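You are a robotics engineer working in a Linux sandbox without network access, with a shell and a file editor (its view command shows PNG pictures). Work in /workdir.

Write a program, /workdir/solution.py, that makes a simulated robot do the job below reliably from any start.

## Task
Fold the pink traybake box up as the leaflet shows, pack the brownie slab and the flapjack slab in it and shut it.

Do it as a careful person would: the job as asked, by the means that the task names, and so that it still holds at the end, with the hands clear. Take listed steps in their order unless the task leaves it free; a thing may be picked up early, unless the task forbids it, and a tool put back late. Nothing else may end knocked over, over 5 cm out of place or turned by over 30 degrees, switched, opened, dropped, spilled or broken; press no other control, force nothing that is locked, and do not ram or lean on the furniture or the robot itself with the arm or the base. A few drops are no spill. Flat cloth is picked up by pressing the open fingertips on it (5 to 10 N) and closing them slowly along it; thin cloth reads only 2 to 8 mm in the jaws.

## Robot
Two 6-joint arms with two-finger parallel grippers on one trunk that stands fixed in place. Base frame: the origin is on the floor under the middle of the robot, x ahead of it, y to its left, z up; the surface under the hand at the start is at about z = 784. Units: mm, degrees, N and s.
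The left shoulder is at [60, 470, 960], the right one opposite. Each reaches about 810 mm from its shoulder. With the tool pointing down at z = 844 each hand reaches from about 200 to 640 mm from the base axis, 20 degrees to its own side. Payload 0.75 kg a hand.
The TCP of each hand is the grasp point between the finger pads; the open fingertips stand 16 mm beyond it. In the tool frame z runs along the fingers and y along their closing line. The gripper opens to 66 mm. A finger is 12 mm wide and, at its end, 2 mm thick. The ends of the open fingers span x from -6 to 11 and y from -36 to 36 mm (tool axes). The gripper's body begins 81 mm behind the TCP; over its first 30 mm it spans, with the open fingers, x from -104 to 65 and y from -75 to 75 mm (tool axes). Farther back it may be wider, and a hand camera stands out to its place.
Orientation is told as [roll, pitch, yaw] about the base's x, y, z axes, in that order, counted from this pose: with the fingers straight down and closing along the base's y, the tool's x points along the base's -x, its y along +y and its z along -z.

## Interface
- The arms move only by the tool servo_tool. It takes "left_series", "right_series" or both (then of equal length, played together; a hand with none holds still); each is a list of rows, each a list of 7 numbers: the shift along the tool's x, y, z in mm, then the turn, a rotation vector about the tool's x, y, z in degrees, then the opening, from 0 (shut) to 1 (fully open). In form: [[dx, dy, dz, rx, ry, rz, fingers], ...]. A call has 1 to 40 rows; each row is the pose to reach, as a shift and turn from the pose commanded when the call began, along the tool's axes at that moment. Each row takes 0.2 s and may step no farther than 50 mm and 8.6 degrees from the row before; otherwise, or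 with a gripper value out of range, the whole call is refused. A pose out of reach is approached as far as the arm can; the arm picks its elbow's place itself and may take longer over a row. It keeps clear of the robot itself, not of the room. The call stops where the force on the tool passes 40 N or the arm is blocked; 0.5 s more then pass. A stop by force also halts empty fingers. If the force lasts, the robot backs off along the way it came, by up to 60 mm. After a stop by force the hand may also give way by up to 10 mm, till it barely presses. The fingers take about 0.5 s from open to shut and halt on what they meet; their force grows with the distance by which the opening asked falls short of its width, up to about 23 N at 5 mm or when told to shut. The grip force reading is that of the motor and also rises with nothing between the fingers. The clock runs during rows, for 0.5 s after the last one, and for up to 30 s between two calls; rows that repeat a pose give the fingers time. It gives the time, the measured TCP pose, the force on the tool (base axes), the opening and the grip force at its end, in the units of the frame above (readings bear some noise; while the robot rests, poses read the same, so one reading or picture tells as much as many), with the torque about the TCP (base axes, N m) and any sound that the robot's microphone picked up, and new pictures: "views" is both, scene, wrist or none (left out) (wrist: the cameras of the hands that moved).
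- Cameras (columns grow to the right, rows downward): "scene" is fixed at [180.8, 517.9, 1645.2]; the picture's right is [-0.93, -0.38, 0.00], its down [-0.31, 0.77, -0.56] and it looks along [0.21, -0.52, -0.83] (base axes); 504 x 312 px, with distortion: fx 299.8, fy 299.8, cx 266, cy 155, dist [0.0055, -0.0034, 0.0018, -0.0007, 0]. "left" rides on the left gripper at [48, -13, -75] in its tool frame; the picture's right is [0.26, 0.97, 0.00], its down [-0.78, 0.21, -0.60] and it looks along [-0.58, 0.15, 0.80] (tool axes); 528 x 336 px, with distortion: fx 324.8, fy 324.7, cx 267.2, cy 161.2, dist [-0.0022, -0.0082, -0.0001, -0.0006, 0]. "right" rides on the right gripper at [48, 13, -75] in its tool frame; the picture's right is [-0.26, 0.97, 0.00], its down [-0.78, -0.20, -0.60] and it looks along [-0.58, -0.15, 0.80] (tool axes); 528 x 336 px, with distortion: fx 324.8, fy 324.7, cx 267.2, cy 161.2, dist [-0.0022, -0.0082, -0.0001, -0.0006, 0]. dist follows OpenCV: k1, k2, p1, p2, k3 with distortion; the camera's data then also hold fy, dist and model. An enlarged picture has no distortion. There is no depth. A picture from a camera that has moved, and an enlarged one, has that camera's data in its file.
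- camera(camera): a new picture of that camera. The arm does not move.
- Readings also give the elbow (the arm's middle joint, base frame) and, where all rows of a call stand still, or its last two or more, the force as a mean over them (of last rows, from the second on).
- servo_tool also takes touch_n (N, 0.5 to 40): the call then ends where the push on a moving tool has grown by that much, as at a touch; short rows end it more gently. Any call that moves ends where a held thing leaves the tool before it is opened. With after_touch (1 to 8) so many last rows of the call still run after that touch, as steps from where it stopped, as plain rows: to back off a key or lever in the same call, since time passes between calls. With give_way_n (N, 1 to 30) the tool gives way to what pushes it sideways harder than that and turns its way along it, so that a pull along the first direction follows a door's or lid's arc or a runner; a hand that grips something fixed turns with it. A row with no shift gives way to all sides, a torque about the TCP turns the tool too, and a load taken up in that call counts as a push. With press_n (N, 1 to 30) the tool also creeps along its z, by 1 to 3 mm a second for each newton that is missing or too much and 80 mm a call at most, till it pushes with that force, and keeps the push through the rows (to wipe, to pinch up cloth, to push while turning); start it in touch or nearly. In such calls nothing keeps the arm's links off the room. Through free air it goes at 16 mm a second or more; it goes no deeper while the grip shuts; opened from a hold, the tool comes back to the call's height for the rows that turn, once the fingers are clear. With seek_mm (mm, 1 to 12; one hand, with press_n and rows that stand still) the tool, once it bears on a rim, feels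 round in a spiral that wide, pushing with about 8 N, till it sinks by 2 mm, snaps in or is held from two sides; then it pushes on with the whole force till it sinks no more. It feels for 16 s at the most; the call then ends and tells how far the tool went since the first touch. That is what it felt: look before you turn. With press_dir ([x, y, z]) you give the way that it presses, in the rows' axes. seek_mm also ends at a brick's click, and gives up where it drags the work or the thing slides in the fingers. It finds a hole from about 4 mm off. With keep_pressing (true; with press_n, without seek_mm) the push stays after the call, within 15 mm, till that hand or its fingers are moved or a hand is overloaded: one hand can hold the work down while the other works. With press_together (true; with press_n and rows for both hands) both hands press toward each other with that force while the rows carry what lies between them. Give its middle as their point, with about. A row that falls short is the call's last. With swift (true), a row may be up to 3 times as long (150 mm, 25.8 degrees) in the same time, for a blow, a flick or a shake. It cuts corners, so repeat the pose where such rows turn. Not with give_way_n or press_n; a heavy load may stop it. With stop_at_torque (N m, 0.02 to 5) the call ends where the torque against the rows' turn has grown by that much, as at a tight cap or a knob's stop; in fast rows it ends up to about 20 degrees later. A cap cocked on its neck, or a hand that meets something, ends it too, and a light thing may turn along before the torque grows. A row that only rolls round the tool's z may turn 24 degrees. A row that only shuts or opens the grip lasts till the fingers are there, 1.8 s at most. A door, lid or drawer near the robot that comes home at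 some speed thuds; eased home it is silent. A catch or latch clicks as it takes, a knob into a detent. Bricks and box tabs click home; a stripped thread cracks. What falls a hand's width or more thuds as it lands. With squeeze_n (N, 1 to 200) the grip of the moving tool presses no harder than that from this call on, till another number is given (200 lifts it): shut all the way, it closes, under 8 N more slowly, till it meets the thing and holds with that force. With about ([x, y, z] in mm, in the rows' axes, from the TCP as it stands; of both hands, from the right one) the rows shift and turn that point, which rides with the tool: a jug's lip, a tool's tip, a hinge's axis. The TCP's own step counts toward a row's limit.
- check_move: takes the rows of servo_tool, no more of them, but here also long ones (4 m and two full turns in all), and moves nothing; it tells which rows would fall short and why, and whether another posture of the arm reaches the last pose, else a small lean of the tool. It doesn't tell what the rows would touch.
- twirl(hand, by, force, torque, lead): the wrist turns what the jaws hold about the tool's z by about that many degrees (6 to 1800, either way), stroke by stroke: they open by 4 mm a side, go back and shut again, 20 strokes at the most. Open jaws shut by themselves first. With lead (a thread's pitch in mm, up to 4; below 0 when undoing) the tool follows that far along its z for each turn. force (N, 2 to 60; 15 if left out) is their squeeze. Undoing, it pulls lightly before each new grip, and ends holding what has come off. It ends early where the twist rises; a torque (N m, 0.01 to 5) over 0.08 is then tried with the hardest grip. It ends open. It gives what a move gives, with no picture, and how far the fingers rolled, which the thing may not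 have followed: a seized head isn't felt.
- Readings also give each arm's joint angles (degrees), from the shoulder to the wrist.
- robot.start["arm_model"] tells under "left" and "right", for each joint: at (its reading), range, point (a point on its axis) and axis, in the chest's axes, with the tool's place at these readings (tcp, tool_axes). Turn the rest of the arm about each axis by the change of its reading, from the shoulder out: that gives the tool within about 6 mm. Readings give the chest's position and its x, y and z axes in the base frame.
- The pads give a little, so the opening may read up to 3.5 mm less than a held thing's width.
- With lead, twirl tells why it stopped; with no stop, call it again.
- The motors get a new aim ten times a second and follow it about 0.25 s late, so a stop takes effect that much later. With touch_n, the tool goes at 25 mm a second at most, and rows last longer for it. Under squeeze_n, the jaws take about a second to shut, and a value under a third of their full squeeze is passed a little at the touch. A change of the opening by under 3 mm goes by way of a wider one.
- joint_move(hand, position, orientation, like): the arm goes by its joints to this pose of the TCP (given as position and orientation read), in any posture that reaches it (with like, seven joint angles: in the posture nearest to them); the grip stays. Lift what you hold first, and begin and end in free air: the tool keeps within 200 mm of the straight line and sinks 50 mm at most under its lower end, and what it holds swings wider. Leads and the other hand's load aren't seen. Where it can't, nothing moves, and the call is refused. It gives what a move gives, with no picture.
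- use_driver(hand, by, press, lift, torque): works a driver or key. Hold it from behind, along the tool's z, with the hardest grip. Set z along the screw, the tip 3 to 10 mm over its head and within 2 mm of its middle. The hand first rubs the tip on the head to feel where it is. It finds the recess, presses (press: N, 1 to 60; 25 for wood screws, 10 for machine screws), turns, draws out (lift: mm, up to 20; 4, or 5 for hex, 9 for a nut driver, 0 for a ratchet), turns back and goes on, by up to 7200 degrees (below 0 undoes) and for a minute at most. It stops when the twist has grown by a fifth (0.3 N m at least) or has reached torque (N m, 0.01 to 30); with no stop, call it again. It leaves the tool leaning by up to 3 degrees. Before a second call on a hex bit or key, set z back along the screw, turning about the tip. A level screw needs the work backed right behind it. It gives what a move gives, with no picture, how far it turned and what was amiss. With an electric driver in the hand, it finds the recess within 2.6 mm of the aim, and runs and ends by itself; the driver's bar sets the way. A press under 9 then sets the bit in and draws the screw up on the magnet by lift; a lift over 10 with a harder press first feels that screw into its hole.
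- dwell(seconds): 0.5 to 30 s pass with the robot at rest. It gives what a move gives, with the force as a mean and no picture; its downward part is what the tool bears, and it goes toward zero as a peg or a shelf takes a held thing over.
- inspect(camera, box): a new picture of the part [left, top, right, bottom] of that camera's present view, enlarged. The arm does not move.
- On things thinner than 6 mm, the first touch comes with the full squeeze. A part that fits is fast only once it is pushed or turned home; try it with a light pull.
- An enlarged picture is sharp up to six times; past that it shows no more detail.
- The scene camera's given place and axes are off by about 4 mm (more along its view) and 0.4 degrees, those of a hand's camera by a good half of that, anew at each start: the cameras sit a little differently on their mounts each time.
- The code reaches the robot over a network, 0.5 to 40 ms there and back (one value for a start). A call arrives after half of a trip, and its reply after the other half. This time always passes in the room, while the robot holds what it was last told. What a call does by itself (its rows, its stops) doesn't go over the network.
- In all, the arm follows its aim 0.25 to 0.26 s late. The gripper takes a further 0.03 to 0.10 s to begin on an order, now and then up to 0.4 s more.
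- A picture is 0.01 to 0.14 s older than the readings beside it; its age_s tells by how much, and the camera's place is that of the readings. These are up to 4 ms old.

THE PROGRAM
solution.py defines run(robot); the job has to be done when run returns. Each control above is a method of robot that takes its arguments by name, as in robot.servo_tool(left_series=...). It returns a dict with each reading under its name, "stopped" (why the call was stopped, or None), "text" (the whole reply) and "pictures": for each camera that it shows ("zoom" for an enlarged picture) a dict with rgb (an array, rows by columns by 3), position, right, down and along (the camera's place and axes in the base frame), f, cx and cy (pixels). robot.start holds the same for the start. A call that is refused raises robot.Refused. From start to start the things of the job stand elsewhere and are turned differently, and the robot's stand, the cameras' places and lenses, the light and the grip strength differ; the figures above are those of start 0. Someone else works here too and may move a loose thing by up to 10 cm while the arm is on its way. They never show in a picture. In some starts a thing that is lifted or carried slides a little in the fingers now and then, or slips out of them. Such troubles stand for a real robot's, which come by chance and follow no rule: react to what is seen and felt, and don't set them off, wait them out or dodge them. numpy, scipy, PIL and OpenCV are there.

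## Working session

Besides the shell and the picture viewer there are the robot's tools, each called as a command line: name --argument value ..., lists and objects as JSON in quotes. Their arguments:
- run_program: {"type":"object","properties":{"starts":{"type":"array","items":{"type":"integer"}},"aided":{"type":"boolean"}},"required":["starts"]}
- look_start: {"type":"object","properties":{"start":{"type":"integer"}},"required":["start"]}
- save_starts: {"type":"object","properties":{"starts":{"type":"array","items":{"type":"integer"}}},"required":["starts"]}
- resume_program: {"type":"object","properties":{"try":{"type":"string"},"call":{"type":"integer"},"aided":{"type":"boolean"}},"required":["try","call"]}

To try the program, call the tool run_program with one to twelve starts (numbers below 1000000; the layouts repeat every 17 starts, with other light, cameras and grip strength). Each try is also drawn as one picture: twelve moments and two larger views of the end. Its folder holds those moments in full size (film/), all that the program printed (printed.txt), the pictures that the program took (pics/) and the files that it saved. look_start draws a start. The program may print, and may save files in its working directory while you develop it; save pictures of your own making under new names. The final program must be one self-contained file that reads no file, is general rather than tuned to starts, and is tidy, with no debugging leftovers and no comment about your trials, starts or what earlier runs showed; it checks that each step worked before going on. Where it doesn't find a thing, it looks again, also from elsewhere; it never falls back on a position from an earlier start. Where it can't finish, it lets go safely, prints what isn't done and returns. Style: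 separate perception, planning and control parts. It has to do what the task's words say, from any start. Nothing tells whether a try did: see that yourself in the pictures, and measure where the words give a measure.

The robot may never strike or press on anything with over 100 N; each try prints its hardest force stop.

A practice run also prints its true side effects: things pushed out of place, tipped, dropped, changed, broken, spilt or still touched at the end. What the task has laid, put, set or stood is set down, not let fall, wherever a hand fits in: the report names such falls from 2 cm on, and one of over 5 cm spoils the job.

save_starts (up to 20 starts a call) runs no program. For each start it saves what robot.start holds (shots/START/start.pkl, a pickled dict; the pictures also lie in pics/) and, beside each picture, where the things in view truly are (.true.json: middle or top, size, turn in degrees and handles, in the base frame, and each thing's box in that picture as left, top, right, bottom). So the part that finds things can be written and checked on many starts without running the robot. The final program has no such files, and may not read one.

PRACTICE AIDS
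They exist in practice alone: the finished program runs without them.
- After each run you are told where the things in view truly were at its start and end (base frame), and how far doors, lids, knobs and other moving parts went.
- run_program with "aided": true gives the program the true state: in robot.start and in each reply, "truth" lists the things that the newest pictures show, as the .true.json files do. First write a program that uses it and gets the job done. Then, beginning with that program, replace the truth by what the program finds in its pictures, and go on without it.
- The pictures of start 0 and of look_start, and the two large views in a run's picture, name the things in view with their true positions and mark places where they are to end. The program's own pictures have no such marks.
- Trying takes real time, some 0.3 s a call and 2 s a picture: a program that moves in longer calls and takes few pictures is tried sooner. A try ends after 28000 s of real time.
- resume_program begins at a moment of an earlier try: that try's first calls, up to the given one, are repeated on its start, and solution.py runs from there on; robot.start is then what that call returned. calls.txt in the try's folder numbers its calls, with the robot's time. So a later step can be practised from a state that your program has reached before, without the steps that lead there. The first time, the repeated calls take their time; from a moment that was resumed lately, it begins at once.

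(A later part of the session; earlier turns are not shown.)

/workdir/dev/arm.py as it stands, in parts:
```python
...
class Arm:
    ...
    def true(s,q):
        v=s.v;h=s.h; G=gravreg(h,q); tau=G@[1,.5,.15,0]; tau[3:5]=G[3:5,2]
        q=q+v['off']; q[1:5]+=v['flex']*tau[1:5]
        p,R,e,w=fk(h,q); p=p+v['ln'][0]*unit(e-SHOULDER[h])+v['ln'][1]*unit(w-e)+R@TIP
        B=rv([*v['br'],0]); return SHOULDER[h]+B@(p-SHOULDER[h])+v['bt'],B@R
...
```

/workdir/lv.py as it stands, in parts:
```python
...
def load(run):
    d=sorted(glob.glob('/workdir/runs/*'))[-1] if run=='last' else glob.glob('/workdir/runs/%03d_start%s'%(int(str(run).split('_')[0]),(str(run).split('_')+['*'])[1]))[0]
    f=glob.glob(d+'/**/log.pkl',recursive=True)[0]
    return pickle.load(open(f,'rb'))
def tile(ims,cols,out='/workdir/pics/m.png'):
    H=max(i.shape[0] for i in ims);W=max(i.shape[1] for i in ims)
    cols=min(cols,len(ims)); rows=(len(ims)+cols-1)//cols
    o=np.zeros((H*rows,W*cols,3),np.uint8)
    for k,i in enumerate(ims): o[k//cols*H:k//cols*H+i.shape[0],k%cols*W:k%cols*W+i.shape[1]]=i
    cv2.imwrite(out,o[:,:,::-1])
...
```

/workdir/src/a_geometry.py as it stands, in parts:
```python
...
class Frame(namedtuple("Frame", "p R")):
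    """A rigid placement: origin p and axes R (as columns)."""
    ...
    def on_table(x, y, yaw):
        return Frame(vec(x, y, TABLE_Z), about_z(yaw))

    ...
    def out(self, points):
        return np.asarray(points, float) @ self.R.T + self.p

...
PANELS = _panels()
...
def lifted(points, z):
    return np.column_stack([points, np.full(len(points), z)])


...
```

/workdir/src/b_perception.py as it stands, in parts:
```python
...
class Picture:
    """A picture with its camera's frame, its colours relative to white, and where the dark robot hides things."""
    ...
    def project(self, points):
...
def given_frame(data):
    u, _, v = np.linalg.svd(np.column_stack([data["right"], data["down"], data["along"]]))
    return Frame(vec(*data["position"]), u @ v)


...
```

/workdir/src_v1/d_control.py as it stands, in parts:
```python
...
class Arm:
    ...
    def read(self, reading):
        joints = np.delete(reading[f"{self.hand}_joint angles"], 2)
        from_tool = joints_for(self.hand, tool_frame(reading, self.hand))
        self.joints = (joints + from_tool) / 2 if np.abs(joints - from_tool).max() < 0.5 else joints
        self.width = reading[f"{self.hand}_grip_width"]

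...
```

```bash
cd /workdir && cat dev/harness.py dev/x1.py mk.py pv.py lv.py ed.py o.sh; cat /tmp/c.py
```

```text
# ---------------- dev harness ----------------
import pickle, base64, zlib, sys, traceback
np.set_printoptions(precision=1, suppress=True, linewidth=200)
LOG = []; CKPT = {}
def freeze(x):
    if isinstance(x, Proxy): return ('@robot',)
    if isinstance(x, tuple) and hasattr(x, '_fields'): return ('@nt', type(x).__name__, [freeze(v) for v in x])
    if isinstance(x, dict): return {k: freeze(v) for k, v in x.items() if k not in ('pictures', 'truth')}
    if isinstance(x, list): return [freeze(v) for v in x]
    if type(x).__name__ in globals() and hasattr(x, '__dict__'): return ('@ob', type(x).__name__, freeze(x.__dict__))
    return x
def thaw(x, robot):
    if isinstance(x, tuple) and x and isinstance(x[0], str):
        if x[0] == '@robot': return robot
        if x[0] == '@nt': return globals()[x[1]](*[thaw(v, robot) for v in x[2]])
        if x[0] == '@ob':
            o = object.__new__(globals()[x[1]]); o.__dict__.update(thaw(x[2], robot)); return o
    if isinstance(x, dict): return {k: thaw(v, robot) for k, v in x.items()}
    if isinstance(x, list): return [thaw(v, robot) for v in x]
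    return x
def tname(n): return n.replace('pink traybake box ', '').replace('pink traybake box', 'base').replace('left', 'near').replace('right', 'far').replace('lid ', '')
def short(n): return ''.join(w[0] for w in n.split()).upper() if n not in ('flap', 'front wall') else n[:2].upper()
CENTRE = {'base': (0, 0), 'near front ear': (-111, -102.7), 'far front ear': (111, -102.7), 'near back ear': (-111, 102.6), 'far back ear': (111, 102.6), 'inner wall': (0, -171.8), 'wall top': (0, -139.1), 'front wall': (0, -106.2), 'near side': (-111.1, 0), 'far side': (111.1, 0), 'near wing': (-99.4, 210.7), 'far wing': (99.4, 210.7), 'back wall': (0, 106.2), 'lid': (0, 207.3), 'flap': (0, 303.5)}
def true_state(truth, old):
    T = {tname(t['name']): t for t in truth}
    ang = {n: T[n]['now'] if n in T and 'now' in T[n] else old.get(n, 0.) for n in PANELS if n != 'base'}
    F = panel_frames(ang); ns = [n for n in CENTRE if n in T]
    if len(ns) < 3: return None, ang, T
    a = np.array([complex(*F[n].out([*CENTRE[n], 1.4])[:2]) for n in ns]); b = np.array([complex(*T[n]['centre'][:2]) for n in ns])
    r = np.sum((b - b.mean()) * np.conj(a - a.mean())); r /= abs(r); c = b.mean() - r * a.mean()
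    x = [c.real, c.imag, np.degrees(np.angle(r))]
    miss = [n for n in ang if n not in T and any(PANELS[m].parent == n or PANELS.get(PANELS[m].parent or 'base').parent == n for m in ns)]
    if miss:
        def res(v):
            F = panel_frames({**ang, **dict(zip(miss, v[3:]))}); B = Frame.on_table(*v[:3])
            return np.r_[np.concatenate([B.out(F[n].out([*CENTRE[n], 1.4])) - T[n]['centre'] for n in ns]), 0.01 * (v[3:] - [ang[n] for n in miss])]
        x = least_squares(res, x + [ang[n] for n in miss]).x; ang.update(zip(miss, x[3:]))
    return Frame.on_table(*x[:3]), ang, T
def state_text(box, ang, old={}):
    return '(%.1f %.1f %.1f) ' % (*box.p[:2], box.yaw) + ' '.join('%s=%.0f' % (short(n), a) for n, a in ang.items() if abs(a - old.get(n, 0)) > 1)
class Proxy:
    def __init__(s, robot, n): s._r = robot; s.n = n; s.start = robot.start; s.Refused = robot.Refused; s.job = None; s.last = robot.start; s.tag = ''
    def __getattr__(s, name):
        def call(**kw):
            r = getattr(s._r, name)(**kw); s.n += 1; s.last = r
            if not DRY: LOG.append({'n': s.n, 'tag': s.tag, 'call': name, 'kw': kw, 'r': dict(r), 'job': freeze(s.job) if r.get('pictures') else None})
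            if r.get('sound') or 'heard' in r.get('text', ''): print('  SOUND', s.n, [l for l in r['text'].split('\n') if 'sound' in l or 'heard' in l])
            if r.get('stopped') or 'out of reach' in r.get('text', ''): print('  STOP', s.n, [l for l in r['text'].split('\n') if 'reach' in l or 'stopped' in l])
            return r
        return call
def snap(job, half=190, at=(0, 20, 40), tag=None):
    rb = job.rig.robot; c = job.sc; d = job.box.out(at) - c['position']; z = d @ c['along']
    u = [c['cx'] + c['f'] * (d @ c['right']) / z, c['cy'] + c['f'] * (d @ c['down']) / z]; k = c['f'] * half / z
    return rb.inspect(camera='scene', box=[int(x) for x in (max(0, u[0] - k), max(0, u[1] - k * .62), min(504, u[0] + k), min(312, u[1] + k * .62))])
def true_look(job, *a, **k):
    rb = job.rig.robot
    if getattr(job, 'sc', None) is None:
        r = rb.camera(camera='scene'); job.sc = {k: np.array(v) for k, v in r['pictures']['scene'].items() if k in ('position', 'right', 'down', 'along', 'f', 'cx', 'cy')}
    else: r = snap(job, 290, (0, 50, 30))
    box, ang, T = true_state(r['truth'], job.angles)
    print('  %d look %s%s' % (rb.n, state_text(box, ang, job.angles), ' tilt %s' % T['base']['tilt'] if T.get('base', {}).get('tilt') else ''))
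    job.box, job.angles = box, ang
    if not hasattr(job, 'slabs'): job.slabs = {}; T = {t['name']: t for t in rb.camera(camera='scene')['truth']}
    for n in SLABS:
        t = T.get(n + ' slab')
        if t:
            f = Frame.on_table(*t['centre'][:2], t['yaw'] - 90)
            if n in job.slabs and np.linalg.norm(f.p - job.slabs[n].p) > 1.5: print('     ', n, box.into(t['centre']), 'yaw %.0f' % wrap(f.yaw - box.yaw, 180), t.get('tilt'))
            job.slabs[n] = f
_move = Rig.move
TRACE = []
def noisy_move(rig, left=None, right=None, **k):
    n = max(len(left or []), len(right or []))
    if n > 1 and not DRY and any(f.name in TRACE for f in traceback.extract_stack()[-4:]) and not {'rise', 'swing'} & {f.name for f in traceback.extract_stack()}:
        for i in range(n):
            _move(rig, left and [left[min(i, len(left) - 1)]], right and [right[min(i, len(right) - 1)]], **k); job = rig.robot.job
            for h, p in zip(HANDS, (left, right)):
                a = rig.arms[h]
                if p: print('  %s%s e%s' % (h[0], job.box.into(a.tips.p).round().astype(int), ((a.tips.p - a.pose.p) @ job.box.R).round().astype(int)), end='')
            b = job.box; true_look(job); job.box = b
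        return
    _move(rig, left, right, **k); job = rig.robot.job
    if VERBOSE and job and job.box:
        for h, p in zip(HANDS, (left, right)):
            a = rig.arms[h]; e = (a.tips.p - a.pose.p) @ job.box.R
            if p and (VERBOSE > 1 or np.abs(e).max() > 2.5): print('  %d %s %s err %s F%s w%.0f' % (rig.robot.n, h[0], job.box.into(a.tips.p).round().astype(int), e, np.round(np.array(rig.reply[h + '_force']) @ job.box.R).astype(int), a.width))
Rig.move = noisy_move; Rig.carrying = False; Arm.exact = True
DRY = False; VERBOSE = 1; BLOB = None; CALS = None
def run(robot):
    so = sys.stdout
    if not DRY: sys.stdout = open('out.txt', 'w')
    try:
        if BLOB:
            n, st = pickle.loads(zlib.decompress(base64.b64decode(BLOB))); rb = Proxy(robot, n); job = thaw(st, rb)
        else:
            rb = Proxy(robot, 0); job = Job(rb)
            if CALS:
                for h, a in job.rig.arms.items(): a.model = ArmModel(h, np.array((CALS(robot) if callable(CALS) else CALS)[h])); a.restart(a.commanded, a.width, False)
        rb.job = job
        if DRY: robot.attach(job)
        for step in STEPS:
            name = step if isinstance(step, str) else step.__name__; rb.tag = name
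            print('==', name, 'call', rb.n, 't %.0f' % job.rig.reply['clock'])
            getattr(job, step)() if isinstance(step, str) else step(job)
            CKPT[name] = (rb.n, freeze(job))
        print('== end call', rb.n, 't %.0f' % job.rig.reply['clock'])
    except Exception as e:
        print('EXC', repr(e), [(f.name, f.lineno) for f in traceback.extract_tb(e.__traceback__)][1:])
        if not DRY: true_look(job)
    finally:
        if not DRY: pickle.dump(LOG, open('log.pkl', 'wb')); pickle.dump(CKPT, open('ckpt.pkl', 'wb')); sys.stdout.close(); sys.stdout = so
Job.look=true_look; VERBOSE=1
TRACE=['tuck_flap','lower_lid','press_lid']
STEPS='look lower_lid tuck_flap press_lid'.split()
"""mk.py EXP.py [RUN STEP] : build a dev solution.py (optionally resuming after STEP of RUN)"""
import sys,glob,pickle,base64,zlib,numpy as np
s=''.join(open(f).read() for f in sorted(glob.glob('/workdir/src/*.py')))+open('/workdir/dev/harness.py').read()
exec(open('/workdir/dev/cal.py').read())
for n in CAL: s+='CAL%d=%r\n'%(n,{h:np.concatenate([CAL[n][h][k] for k in ('off','mt','mr','bt','br','flex','ln')]).tolist() for h in ('left','right')})
if len(sys.argv)>2:
    r=sys.argv[2].split('_')+['*']; d=glob.glob('/workdir/runs/%03d_start%s'%(int(r[0]),r[1]))[0]; c=pickle.load(open(d+'/ckpt.pkl','rb'))[sys.argv[3]]
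    s+='BLOB=%r\n'%base64.b64encode(zlib.compress(pickle.dumps(c))); print('resume',d.split('/')[-1],'call',c[0])
open('/workdir/solution.py','w').write(s+open(sys.argv[1]).read()); compile(s,'s','exec')
"""offline perception helpers"""
import sys,glob,time; sys.path.insert(0,'/workdir')
import lv
exec(''.join(open(f).read() for f in sorted(glob.glob('/workdir/src/*.py')))+open('/workdir/dev/harness.py').read())
exec(open('/workdir/dev/cal.py').read())
def models(n): return {h:ArmModel(h,np.concatenate([CAL[n][h][k] for k in ('off','mt','mr','bt','br','flex','ln')])) for h in HANDS}
def draw(box,pic,rgb,s=1.5,layer=False,text=''):
    im=rgb if not layer else np.dstack([pic.pink*255,pic.pink*255,np.maximum(pic.pink*255,pic.hidden*120)]).astype('uint8')
    im=cv2.resize(im,None,fx=s,fy=s,interpolation=cv2.INTER_CUBIC)
    if box:
        r=visible_rims(box,pic); o,f,sh=find_rims(pic,r,2.5)
        for u,oo,ff,ss in zip(pic.project(r.points),o,f,sh):
            cv2.circle(im,tuple(((u+.5)*s-.5).round().astype(int)),1,(0,200,0) if ff>.25 and abs(oo)<1.3 else (255,0,0) if ss else (0,0,255),-1)
    cv2.putText(im,text,(3,14),0,.5,(255,255,0)); return im
"""lv.py RUN [from to] [-cN] [-sS] [-k cam] : montage of logged pictures -> pics/m.png"""
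import sys,glob,pickle,cv2,numpy as np
def load(run):
    d=sorted(glob.glob('/workdir/runs/*'))[-1] if run=='last' else glob.glob('/workdir/runs/%03d_start%s'%(int(str(run).split('_')[0]),(str(run).split('_')+['*'])[1]))[0]
    f=glob.glob(d+'/**/log.pkl',recursive=True)[0]
    return pickle.load(open(f,'rb'))
def tile(ims,cols,out='/workdir/pics/m.png'):
    H=max(i.shape[0] for i in ims);W=max(i.shape[1] for i in ims)
    cols=min(cols,len(ims)); rows=(len(ims)+cols-1)//cols
    o=np.zeros((H*rows,W*cols,3),np.uint8)
    for k,i in enumerate(ims): o[k//cols*H:k//cols*H+i.shape[0],k%cols*W:k%cols*W+i.shape[1]]=i
    cv2.imwrite(out,o[:,:,::-1])
if __name__=='__main__':
    o={x[1]:x[2:] for x in sys.argv[1:] if x.startswith('-')}; a=[x for x in sys.argv[1:] if not x.startswith('-')]
    L=load(a[0]); lo,hi=(int(a[1]),int(a[2])) if len(a)>2 else (0,1e9)
    ims=[]
    for e in L:
        for c,p in (e['r'].get('pictures') or {}).items():
            if lo<=e['n']<=hi and ('k' not in o or c in o['k'].split(',')) and ('t' not in o or any(t in e['tag'] for t in o['t'].split(','))):
                im=p['rgb']
                if 'r' in o and p['position'][2]<1300: im=im[::-1,::-1]
                im=(255*(im/255.)**float(o.get('g',0.8))).astype('uint8')
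                s=float(o.get('s',1))
                im=cv2.resize(im,None,fx=s,fy=s,interpolation=cv2.INTER_AREA if s<1 else cv2.INTER_CUBIC)
                cv2.putText(im,'%d %s %s'%(e['n'],c,e['tag']),(3,14),0,0.5,(255,255,0),1); ims.append(im)
    print(len(ims)); tile(ims,int(o.get('c',3)),'/workdir/pics/%s.png'%o.get('o','m'))
def ed(f,*pairs):
    import glob
    p=glob.glob('/workdir/src/%s_*.py'%f)[0] if len(f)==1 else '/workdir/'+f
    s=open(p).read()
    for a,b in zip(pairs[::2],pairs[1::2]):
        if isinstance(a,tuple):
            i=s.index(a[0]); j=s.index(a[1],i+1) if a[1] else len(s); s=s[:i]+b+s[j:]
        else:
            assert a in s,('missing',a); s=s.replace(a,b)
    open(p,'w').write(s)
cat $(ls -d /workdir/runs/* | tail -1)/out.txt | python3 -c "
import sys,re
s=sys.stdin.read()
s=re.sub(r'\n +\d+ truth',' |',s); s=re.sub(r' +',' ',s); s=re.sub(r'\.0\b','',s).replace('[ ','[').replace(', ',' ')
print(s)"
exec(open('/workdir/pv.py').read())
run=sys.argv[1]; M=models(int(run.split('_')[1])); L=lv.load(run); ang={}; corr=None; ims=[]; rng=np.random.default_rng(0)
show=[int(a) for a in sys.argv[2:]]
for i,e in enumerate(L):
    P=e['r'].get('pictures') or {}
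    if 'zoom' not in P: continue
    old=dict(ang); fr,ang,T=true_state(e['r']['truth'],ang); d=P['zoom']; tb=Box(fr,ang)
    if corr is None:
        p=Picture(d,given_frame(d),(12,.4)); b=search_place(tb,[p],40); p.frame=tb.frame.times(b.frame.inverse()).times(p.frame)
        f=fit(tb,[p],np.full(17,1e-3)); corr=p.frame.times(given_frame(d).inverse()); print(f.shown.sum(),f.matched.sum())
    t=time.time()
    pics=[Picture(d,corr.times(given_frame(d)),(.3,.03))]
    mv=[n for n in CREASES if abs(ang[n]-old.get(n,0))>6]
    b=Box(Frame.on_table(*(fr.p[:2]+rng.normal(0,5,2)),fr.yaw+rng.normal()),{n:a+rng.normal()*(8 if n in mv else 1.5*(abs(a)>3)) for n,a in ang.items()})
    b=search_place(b,pics,18)
    for n in mv:
        if n!='wall top': b=search_angle(b,pics,n)
    f=fit(b,pics,np.r_[5,5,2,[8 if n in mv else 3 if abs(ang[n])>3 else .5 for n in CREASES]]); sd=np.sqrt(np.diag(f.covariance))
    print(e['n'],(f.box.frame.p-fr.p)[:2],'%.1f'%(f.box.frame.yaw-fr.yaw),'%d/%d'%(f.matched.sum(),f.shown.sum()),' '.join('%s%.0f%+.0f~%.0f'%(short(n),ang[n],f.box.angles[n]-ang[n],s) for n,s in zip(CREASES,sd[3:]) if abs(f.box.angles[n]-ang[n])>2))
    if e['n'] in show: ims+=[draw(f.box,pics[0],d['rgb'],1.4),draw(None,pics[0],d['rgb'],1.4,True)]
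print(time.time()-t)
if ims: lv.tile(ims,2)
```

```bash
cd /workdir && cat dev/t2.py dev/cal.py dev/vis.py dry.py design.py; ls runs; ls shots/0 shots/0/pics
```

```text
exec(open('/workdir/dev/off.py').read())
D=pickle.load(open('/tmp/cal.pkl','rb'))
np.set_printoptions(precision=2)
def rv(x): return Rot.from_rotvec(np.radians(x)).as_matrix()
M={}
for h in ('left','right'):
    ms=[d['mount'] for k in D if k[1]==h for d in D[k]]
    M[h]=(np.mean([m[0] for m in ms],0),Rot.from_matrix([m[1] for m in ms]).mean().as_matrix())
    print(h,M[h][0],np.std([m[0] for m in ms],0),np.round(M[h][1].T,4).tolist(),np.degrees(np.std([Rot.from_matrix(m[1]@M[h][1].T).as_rotvec() for m in ms],0)))
groups=dict(off=6,mt=3,mr=3,bt=3,br=2,flex=4,dirn=6,gs=4,ln=2)
def model(h,d,v):
    q=d['q']+v['off']
    G=gravreg(h,d['q']); tau=G@[1,.5,.15,0]; tau[3:5]=G[3:5,2]
    q[1:5]+=v['flex']*tau[1:5]+v['gs']*np.tanh(tau[1:5]*10)
    q+=v['dirn']*d['sg']
    p,R,e,w=fk(h,q); p=p+v['ln'][0]*unit(e-SHOULDER[h])+v['ln'][1]*unit(w-e)
    B=rv([*v['br'],0]); p=SHOULDER[h]+B@(p-SHOULDER[h])+v['bt']; R=B@R
    return p+R@(v['mt']+rv(v['mr'])@M[h][0]),R@rv(v['mr'])@M[h][1]
def fit(k,use,verbose=False):
    h=k[1]; ds=D[k]
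    for i,d in enumerate(ds): d['sg']=np.sign(d['qc']-ds[i-1]['qc'])
    ds=[d for d in ds[1:] if d['n']>0.7*d['vis'] and d['n']>90]
    def unpack(x):
        v={g:np.zeros(n) for g,n in groups.items()};i=0
        for g in use: v[g]=x[i:i+groups[g]]; i+=groups[g]
        return v
    def errs(x):
        v=unpack(x);o=[]
        for d in ds:
            p,R=model(h,d,v); c=d['c']; t=M[h][1].T@-M[h][0]
            o.append(np.r_[c.p+c.R@t-p-R@t,np.degrees(Rot.from_matrix(c.R@R.T).as_rotvec())])
        return np.array(o)
    o=least_squares(lambda x:np.r_[(errs(x)*[1,1,1,4,4,4]).ravel(),x*.1],np.zeros(sum(groups[g] for g in use)),loss='soft_l1')
    E=errs(o.x)
    print(k,len(ds),'rms',np.sqrt((E**2).mean(0)),{g:unpack(o.x)[g].round(1).tolist() for g in use} if verbose else '')
    return E,ds
if __name__=='__main__':
  for use,vb in ((['off','mt','mr'],0),(['off','mt','mr','flex'],1),(['off','mt','mr','bt','br','flex'],1),(list(groups),1)):
    print(use)
    for k in D: fit(k,use,vb)
CAL={10: {'left': {'off': [-0.2, 0.487, -0.503, 1.207, -1.668, 2.264], 'mt': [-0.843, 0.822, 1.007], 'mr': [0.073, 0.009, -0.011], 'bt': [-4.169, -0.415, 0.283], 'br': [-0.181, -0.226], 'flex': [0.057, 0.492, -0.122, -0.023], 'ln': [-2.168, -1.104]}, 'right': {'off': [1.166, 0.8, -0.019, -3.573, -0.752, -0.762], 'mt': [-0.897, 2.686, -2.225], 'mr': [-0.321, -0.006, -0.004], 'bt': [-0.833, 4.081, 1.171], 'br': [0.039, -0.899], 'flex': [0.038, 0.456, 0.074, -0.072], 'ln': [-1.67, -0.278]}}, 28: {'left': {'off': [0.308, 0.033, -0.451, -0.908, 2.176, -2.723], 'mt': [-0.105, 0.179, -1.488], 'mr': [0.19, -0.136, 0.012], 'bt': [7.253, -4.17, 0.346], 'br': [0.128, 0.127], 'flex': [-0.054, -0.073, 0.03, 0.149], 'ln': [-3.326, -2.608]}, 'right': {'off': [0.841, 0.773, -0.33, -2.226, 0.068, -0.889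], 'mt': [0.604, 1.721, -0.801], 'mr': [-0.108, -0.032, -0.005], 'bt': [0.593, 2.565, 0.743], 'br': [-0.278, -0.87], 'flex': [0.046, 0.216, 0.075, 0.028], 'ln': [-0.853, -0.247]}}, 15: {'left': {'off': [0.23, 0.3, -0.106, -0.9, 0.59, -2.752], 'mt': [2.386, 0.617, 1.406], 'mr': [-0.072, 0.033, 0.012], 'bt': [1.565, -2.834, 0.229], 'br': [-0.099, -0.389], 'flex': [0.045, -0.017, 0.094, 0.024], 'ln': [-2.002, -0.196]}, 'right': {'off': [-1.87, 0.154, -0.521, 5.438, -0.807, 0.186], 'mt': [0.552, 2.036, -2.797], 'mr': [-0.29, -0.319, 0.001], 'bt': [-5.391, -1.913, 0.602], 'br': [0.253, -0.017], 'flex': [-0.013, 0.029, -0.017, 0.013], 'ln': [-0.754, -0.55]}}}
from scipy.optimize import least_squares
from scipy import ndimage
CARD=2.8
HALF=[(60.5,328.3),(72.2,278.7),(77.7,278.7),(77.7,270.7),(128.3,251),(128.3,197.8),(117.3,174.7),(104.7,157.6),(91.5,146.7),(77.7,141.9),(77.7,135.6),(81.4,135.6),None,
      (84.5,132.3),(129,132.3),(138.8,112.3),(138.8,73.4),(140.7,73.4),(140.7,-73.4),(138.8,-73.4),(138.8,-112.3),(129,-132.3),(84.5,-132.3),None,
      (83.1,-135.6),(78.7,-135.6),(78.7,-142.5),(75.6,-198.1),(62,-198.1),(60,-201.1),(29,-201.1),(27,-198.1)]
def outline(step=4.):
    ring=HALF+[None if p is None else (-p[0],p[1]) for p in HALF[::-1]]+HALF[:1]
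    for s in (1,-1):
        x0,x1=sorted((s*26.5,s*63.3)); ring+=[None,(x0,-66.7),(x0,-71.5),(x1,-71.5),(x1,-66.7),(x0,-66.7)]
    P=[];N=[];T=[]
    for a,b in zip(ring,ring[1:]):
        if a is None or b is None: continue
        a=np.array(a);b=np.array(b);l=np.linalg.norm(b-a)
        if l<8: continue
        t=(b-a)/l
        for s in np.linspace(2.5,l-2.5,max(2,int(l/step))): P.append([*(a+t*s),CARD]);N.append([-t[1],t[0],0]);T.append([*t,0])
    return np.array(P),np.array(N),np.array(T)
class Cam:
    def __init__(s,pic):
        s.rgb=pic['rgb']; s.p=np.array(pic['position'],float)
        u,_,vt=np.linalg.svd(np.column_stack([pic['right'],pic['down'],pic['along']])); s.R=u@vt
        s.f=np.array([pic['f'],pic.get('fy',pic['f'])]); s.c=np.array([pic['cx'],pic['cy']]); s.k=np.array(pic.get('dist',np.zeros(5)))
        s.H,s.W=s.rgb.shape[:2]
    def proj(s,P,p=None,R=None):
        d=(np.asarray(P)-(s.p if p is None else p))@(s.R if R is None else R); z=np.maximum(d[...,2],1.)
        x=np.clip(d[...,0]/z,-1.6,1.6);y=np.clip(d[...,1]/z,-1.6,1.6);r=x*x+y*y;k=s.k;m=1+r*(k[0]+r*(k[1]+r*k[4]))
        return np.stack([x*m+2*k[2]*x*y+k[3]*(r+2*x*x),y*m+k[2]*(r+2*y*y)+2*k[3]*x*y],-1)*s.f+s.c
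    def inside(s,u,m=2): return (u[...,0]>m)&(u[...,0]<s.W-1-m)&(u[...,1]>m)&(u[...,1]<s.H-1-m)
def sample(im,u): return ndimage.map_coordinates(im,[u[...,1],u[...,0]],order=1,mode='nearest')
def features(c):
    im=cv2.GaussianBlur(c.rgb.astype('float32'),(0,0),0.8); S=im.sum(2)+1
    a=(im[...,0]-im[...,1])/S; bl=(im[...,2]-im[...,1])/S
    pk=(a>0.06)&(bl>-0.04)&(S>150)
    lum=np.median(S[pk]) if pk.sum()>200 else 450
    wh=(S>lum)&(a<0.05)
    k=np.median(im[...,0][wh]/im[...,1][wh]) if wh.sum()>200 else 1.03
    red=im[...,0]-k*im[...,1]; red/=np.median(red[pk]) if pk.sum()>200 else 50
    dark=cv2.morphologyEx((S<0.6*lum).astype('uint8'),cv2.MORPH_OPEN,np.ones((7,7)))
    c.pink=red*(bl>-0.07); c.dark=cv2.dilate(dark,np.ones((7,7))).astype('float32')
def match(c,P,N,T,W):
    u=c.proj(P); t=c.proj(P+T)-u; t/=np.linalg.norm(t,axis=1,keepdims=True)+1e-9
    n=np.column_stack([-t[:,1],t[:,0]]); n*=np.sign(np.sum(n*(c.proj(P+N)-u),1))[:,None]
    ds=np.arange(-W-2,W+2.01,0.5); U=u[:,None]+ds[None,:,None]*n[:,None]
    f=sample(c.pink,U); bad=(sample(c.dark,U)>0)|~c.inside(U,3)
    gr=(f[:,:-6]+f[:,1:-5]-f[:,5:-1]-f[:,6:])/2; d=ds[3:-3]
    i=np.argmax((gr*~bad[:,3:-3]*(1-0.3*(d/W)**2))[:,1:-1],1)+1; r=np.arange(len(u))
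    g0,g1,g2=gr[r,i-1],gr[r,i],gr[r,i+1]
    good=(g1>0.35)&(g1>=g0)&(g1>=g2)&~bad[r,i+3]&((P-c.p)@c.R[:,2]>20)
    off=d[i]+0.25*(g0-g2)/np.minimum(g0-2*g1+g2,-1e-6)
    return good,u+off[:,None]*n,n,c.inside(u,3)&(sample(c.dark,u)==0)
def fit_cam(c,P,N,T,pivot,Ws=(30,20,12,6,3,3)):
    p0,R0=c.p.copy(),c.R.copy(); x=np.zeros(6)
    def pose(x): r=Rot.from_rotvec(np.radians(x[3:])).as_matrix(); return pivot+r@(p0-pivot)+x[:3],r@R0
    for W in Ws:
        good,v,n,vis=match(c,P,N,T,W)
        def res(x): return np.r_[np.sum((c.proj(P[good],*pose(x))-v[good])*n[good],1),x[:3]/10,x[3:]/4]
        o=least_squares(res,x,loss='cauchy',f_scale=W/5); x=o.x; c.p,c.R=pose(x)
    r=o.fun[:-6]
    return dict(x=x,n=int((np.abs(r)<1).sum()),vis=int(vis.sum()),rms=np.sqrt(np.mean(np.minimum(r*r,4))),info=o.jac.T@o.jac,P=P[good],v=v[good],nn=n[good])
"""dry.py [x y yaw]: run the built solution.py on a fake robot, report clearances"""
import sys,pickle,numpy as np
G={'__name__':'sol'}; exec(compile(open('/workdir/solution.py').read(),'solution.py','exec'),G); globals().update({k:v for k,v in G.items() if k[0]!='_'})
G['DRY']=True; G['VERBOSE']=0
def surf(P):
    h=ConvexHull(P); E={tuple(sorted((s[i],s[j]))) for s in h.simplices for i,j in ((0,1),(1,2),(0,2))}
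    return np.vstack([np.linspace(P[a],P[b],int(np.linalg.norm(P[a]-P[b])/12)+2) for a,b in E])
FS=surf(FINGER.points); PS=np.vstack([surf(s.points) for s in PALM])
def pts(p): return np.vstack([(FS+p.gap/2*EY)*(1,s,1) for s in (1,-1)]+[PS])@p.R.T+p.p
def fill(o):
    g=np.mgrid[o[:,0].min():o[:,0].max():10,o[:,1].min():o[:,1].max():10].reshape(2,-1).T
    return lifted(np.vstack([rim_points(o,4),[p for p in g if cv2.pointPolygonTest(o.astype('float32'),tuple(map(float,p)),False)>=0] or o]),1.4)
PP={n:fill(p.outline) for n,p in PANELS.items()}
FR=[]
class Fake:
    Refused=RuntimeError
    def __init__(s): s.start=pickle.load(open('/workdir/shots/11/start.pkl','rb'))
    def attach(s,job): s.job=job
    def dwell(s,**k): return {}
F=Fake(); SEQ={}
_c=Arm.command
def command(a,pose,moving=True):
    SEQ.setdefault(a.hand,[]).append(pose); return _c(a,pose,moving)
Arm.command=command
def send(rig,commands,options):
    job=F.job; n=len(next(iter(SEQ.values()))); W={}
    def note(k,v,lim):
        if v<lim: W[k]=min(W.get(k,1e9),v)
    fr=panel_frames(job.angles); mv=getattr(job,'moving',[])
    for i in range(n):
        P={h:SEQ[h][i] if h in SEQ else rig.arms[h].pose for h in HANDS}
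        P={h:p.opened(60) if p.gap==0 and 'pinch' in [f.name for f in traceback.extract_stack()] and h=='left' else p for h,p in P.items()}
        note('hands',hand_distance((pts(P['left'])-P['right'].p)@P['right'].R,P['right'].gap).min(),15)
        for h in SEQ:
            p=P[h]; X=pts(p); q=rig.arms[h].model.readings_for(p)
            note(h[0]+'.elbow',q[2],36); note(h[0]+'.q4',q[4],20); note(h[0]+'.q4max',124-q[4],5); note(h[0]+'.q3',172-abs(q[3]),50); note(h[0]+'.q5',172-abs(q[5]),12)
            note(h[0]+'.platform',np.maximum(X[:,0]-182,X[:,2]-833).min(),20); note(h[0]+'.palmz',X[-len(PS):,2].min()-784,25)
            note(h[0]+'.leaflet',(590+(X[:,2]-784)*.35-X[:,0]).min(),0)
            if job.box:
                for m in PANELS:
                    Q=fr[m].out(PP[m])
                    if m in mv or Q[:,2].max()<4: continue
                    note(h[0]+':'+short(m),hand_distance((job.box.out(Q)-p.p)@p.R,p.gap).min()-1.4,5)
    st=[f for f in traceback.extract_stack() if f.filename=='solution.py' and f.name not in('run','move','noisy_move')]
    F.t=getattr(F,'t',0)+.2*len(next(iter(commands.values())))+.5; rig.reply={'clock':F.t}
    if W: print('  ','/'.join('%s:%d'%(f.name,f.lineno) for f in st[-2:]),' '.join('%s=%.0f'%kv for kv in W.items()))
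    FR.append((P,job.box,dict(job.angles),st[-1].name))
    for h,c in commands.items():
        a=rig.arms[h]; a.commanded=Frame(*c[-1][:2]); a.joints=a.model.readings_for(a.pose); a.width=60 if options.get('squeeze_n',200)<100 else a.pose.gap
    SEQ.clear()
Rig._send=send
def wait(rig,s):
    job=F.job; F.t+=s
    for m in getattr(job,'moving',[]): job.angles[m]=max(job.angles[m],rest_angle(LAST.get(m,31) if s>3 else 31))
Rig.wait=wait
def jump(rig,h,p):
    a=rig.arms[h]; a.joints=a.model.readings_for(p); a.restart(chain(h,a.joints).tool,a.pose.gap,True)
Rig.jump=jump
LAST={}; _a=G['against']
def ag(name,angles,*a): LAST.update(angles); return _a(name,angles,*a)
G['against']=ag
def look(job,*a,**k):
    job.slabs={'brownie':Frame.on_table(311,-239,-3),'flapjack':Frame.on_table(487,-265,-106)}
    if job.box is None: job.box=Frame.on_table(455,19,-4)
    elif len(sys.argv)>3 and not hasattr(F,'done'): job.box=Frame.on_table(*map(float,sys.argv[1:4])); F.done=1
Job.look=look; G['snap']=lambda *a,**k:None; G['true_look']=look
G['run'](F)
"""offline design helpers: exec this, then worst(L,R,angles,moving,boxes)"""
import glob,itertools,sys
exec(''.join(open(f).read() for f in sorted(glob.glob('/workdir/src/*.py'))))
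np.set_printoptions(precision=1,suppress=True,linewidth=200)
_s=open('/workdir/dry.py').read(); exec(_s[_s.index('def surf'):_s.index('FR=[]')])
MOD={h:ArmModel(h) for h in HANDS}
def short(n): return ''.join(w[0] for w in n.split()).upper() if n not in ('flap', 'front wall') else n[:2].upper()
A0={n:0. for n in PANELS if n!='base'}
BA=[(385,170,0),(410,170,0),(410,215,0),(385,215,0)]
def worst(L,R,angles,moving=(),boxes=BA):
    W={}
    def note(k,v): W[k]=min(W.get(k,1e9),v)
    fr=panel_frames(angles); n=max(len(L),len(R))
    for i in range(n):
        if L and R:
            a,b=L[min(i,len(L)-1)],R[min(i,len(R)-1)]; note('hands',hand_distance((pts(a)-b.p)@b.R,b.gap).min()-5)
    for h,path in zip(HANDS,(L,R)):
        for p in path:
            X=pts(p); note(h[0]+'.palmz',X[-len(PS):,2].min()-15)
            for m in PANELS:
                Q=fr[m].out(PP[m])
                if m in moving or Q[:,2].max()<4: continue
                note(h[0]+':'+short(m),2*(hand_distance((Q-p.p)@p.R,p.gap).min()-1.4))
            for b in boxes:
                B=Frame.on_table(*b); w=p.placed(B); q=joints_for(h,Frame(w.p-w.R@TIP,w.R)); Y=B.out(X)
                note(h[0]+'.reach',597-np.linalg.norm(w.p-215.7*w.R[:,2]-SHOULDER[h])); note(h[0]+'.q4',1.5*(q[4]-10)); note(h[0]+'.q4max',2*(124-q[4])); note(h[0]+'.q3',140-abs(q[3])); note(h[0]+'.q5',165-abs(q[5]))
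                note(h[0]+'.platform',np.maximum(Y[:,0]-182,Y[:,2]-833).min()-5); note(h[0]+'.leaflet',(615+(Y[:,2]-784)*.35-Y[:,0]).min())
    return sorted(W.items(),key=lambda kv:kv[1])
def best(f,*grids,top=5):
    o=[(a,f(*a)) for a in itertools.product(*grids)]
    o.sort(key=lambda x:sum(np.exp(-v/5) for k,v in x[1]))
    for a,w in o[:top]: print(' ',a,' '.join('%s=%.0f'%kv for kv in w[:5]))
002_start13
003_start13
004_start11
005_start10
006_start10
006_start15
006_start28
007_start10
008_start10
009_start10
010_start10
011_start28
012_start28
013_start28
014_start28
015_start28
016_start28
017_start28
018_start28
019_start28
020_start28
021_start28
022_start28
023_start28
024_start28
025_start28
026_start28
027_start28
028_start28
029_start28
030_start28
031_start28
032_start28
033_start28
034_start28
035_start28
036_start28
037_start28
038_start28
039_start28
040_start10
040_start15
040_start28
041_start28
shots/0:
pics
start.pkl

shots/0/pics:
000_left.json
000_left.png
000_left.true.json
000_right.json
000_right.png
000_right.true.json
000_scene.json
000_scene.png
000_scene.true.json
```

```bash
cd /workdir && python3 -c "
import pickle,lv,cv2
ims=[]
for n in (0,4,10,12,13,16):
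    s=pickle.load(open('shots/%d/start.pkl'%n,'rb')); ims.append(s['pictures']['scene']['rgb'])
lv.tile(ims,3)
print(s.keys()); print(s['pictures']['scene'].keys())
"; cat shots/0/pics/000_scene.true.json | python3 -c "
import json,sys
for t in json.load(sys.stdin): print(t)" | cut -c1-260 | head -40
```

```text
dict_keys(['stopped', 'text', 'clock', 'left_position', 'left_orientation', 'left_force', 'left_wrist_torque', 'left_grip_width', 'left_finger_force', 'left_joint angles', 'left_elbow', 'right_position', 'right_orientation', 'right_force', 'right_wrist_torque', 'right_grip_width', 'right_finger_force', 'right_joint angles', 'right_elbow', 'chest position', 'chest axes', 'pictures', 'arm_model'])
dict_keys(['position', 'right', 'down', 'along', 'f', 'cx', 'cy', 'fy', 'dist', 'model', 'age_s', 'rgb'])
time_s
things
```

View /workdir/pics/m.png

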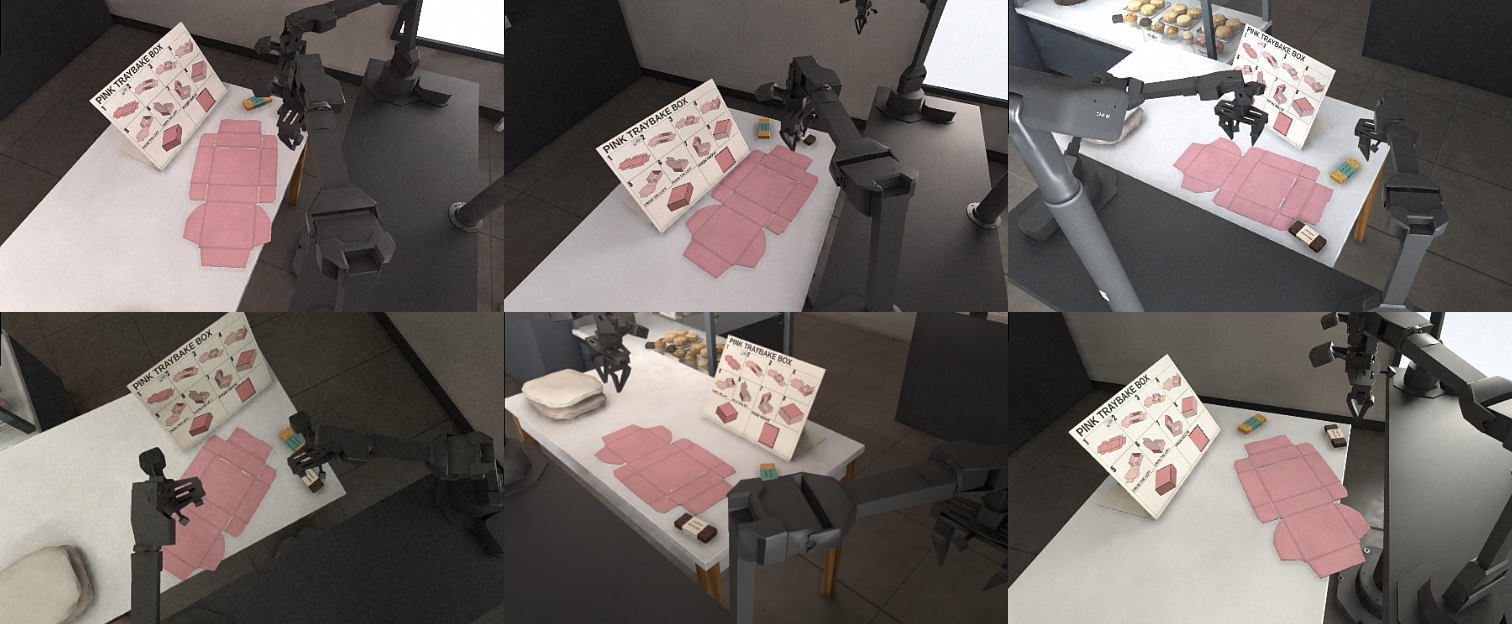

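```bash
cd /workdir && cat > /tmp/a.py <<'E'
exec(open('/workdir/pv.py').read())
import json
ims=[]
for n in range(17):
    s=pickle.load(open('shots/%d/start.pkl'%n,'rb')); d=s['pictures']['scene']; p=Picture(d,given_frame(d),(12,.4))
    xs,ys=np.arange(800,150,-3.),np.arange(700,-400,-3.)
    G=np.stack([*np.meshgrid(xs,ys,indexing='ij'),np.full((len(xs),len(ys)),784.)],-1); u=p.project(G).astype('float32')
    im=cv2.remap(d['rgb'],u[...,0],u[...,1],1)
    F=Frame.on_table(395,185,0)
    for pn in PANELS.values():
        q=F.out(lifted(pn.outline,0)); cv2.polylines(im,[np.column_stack([(700-q[:,1])/3,(800-q[:,0])/3]).round().astype(int)],True,(0,0,255))
    F=Frame.on_table(405,-35,0); q=F.out(lifted(PANELS['base'].outline,0)); cv2.polylines(im,[np.column_stack([(700-q[:,1])/3,(800-q[:,0])/3]).round().astype(int)],True,(0,200,0))
    cv2.putText(im,str(n),(3,14),0,.5,(255,255,0)); ims.append(im)
lv.tile(ims,4)
print([ (t['name'],{k:v for k,v in t.items() if k not in('name',)}) for t in json.load(open('shots/4/pics/000_scene.true.json'))['things'] if 'pink traybake box ' not in t['name'] or 'flap' in t['name']])
E
python3 /tmp/a.py
```

```text
[('pink traybake box', {'centre': [433.0, 104.0, 785.0], 'size': [163.0, 153.0, 3.0], 'yaw': -10.0, 'tilt': 0, 'foot_top_z': [784.0, 787.0], 'box': [229, 163, 295, 214]}), ('brownie slab', {'centre': [402.0, -182.0, 793.0], 'size': [110.0, 46.0, 18.0], 'yaw': -17.0, 'tilt': 0, 'foot_top_z': [784.0, 802.0], 'box': [284, 132, 312, 146]}), ('flapjack slab', {'centre': [556.0, -166.0, 793.0], 'size': [110.0, 46.0, 18.0], 'yaw': 112.0, 'tilt': 0, 'foot_top_z': [784.0, 802.0], 'box': [254, 119, 266, 139]})]
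```

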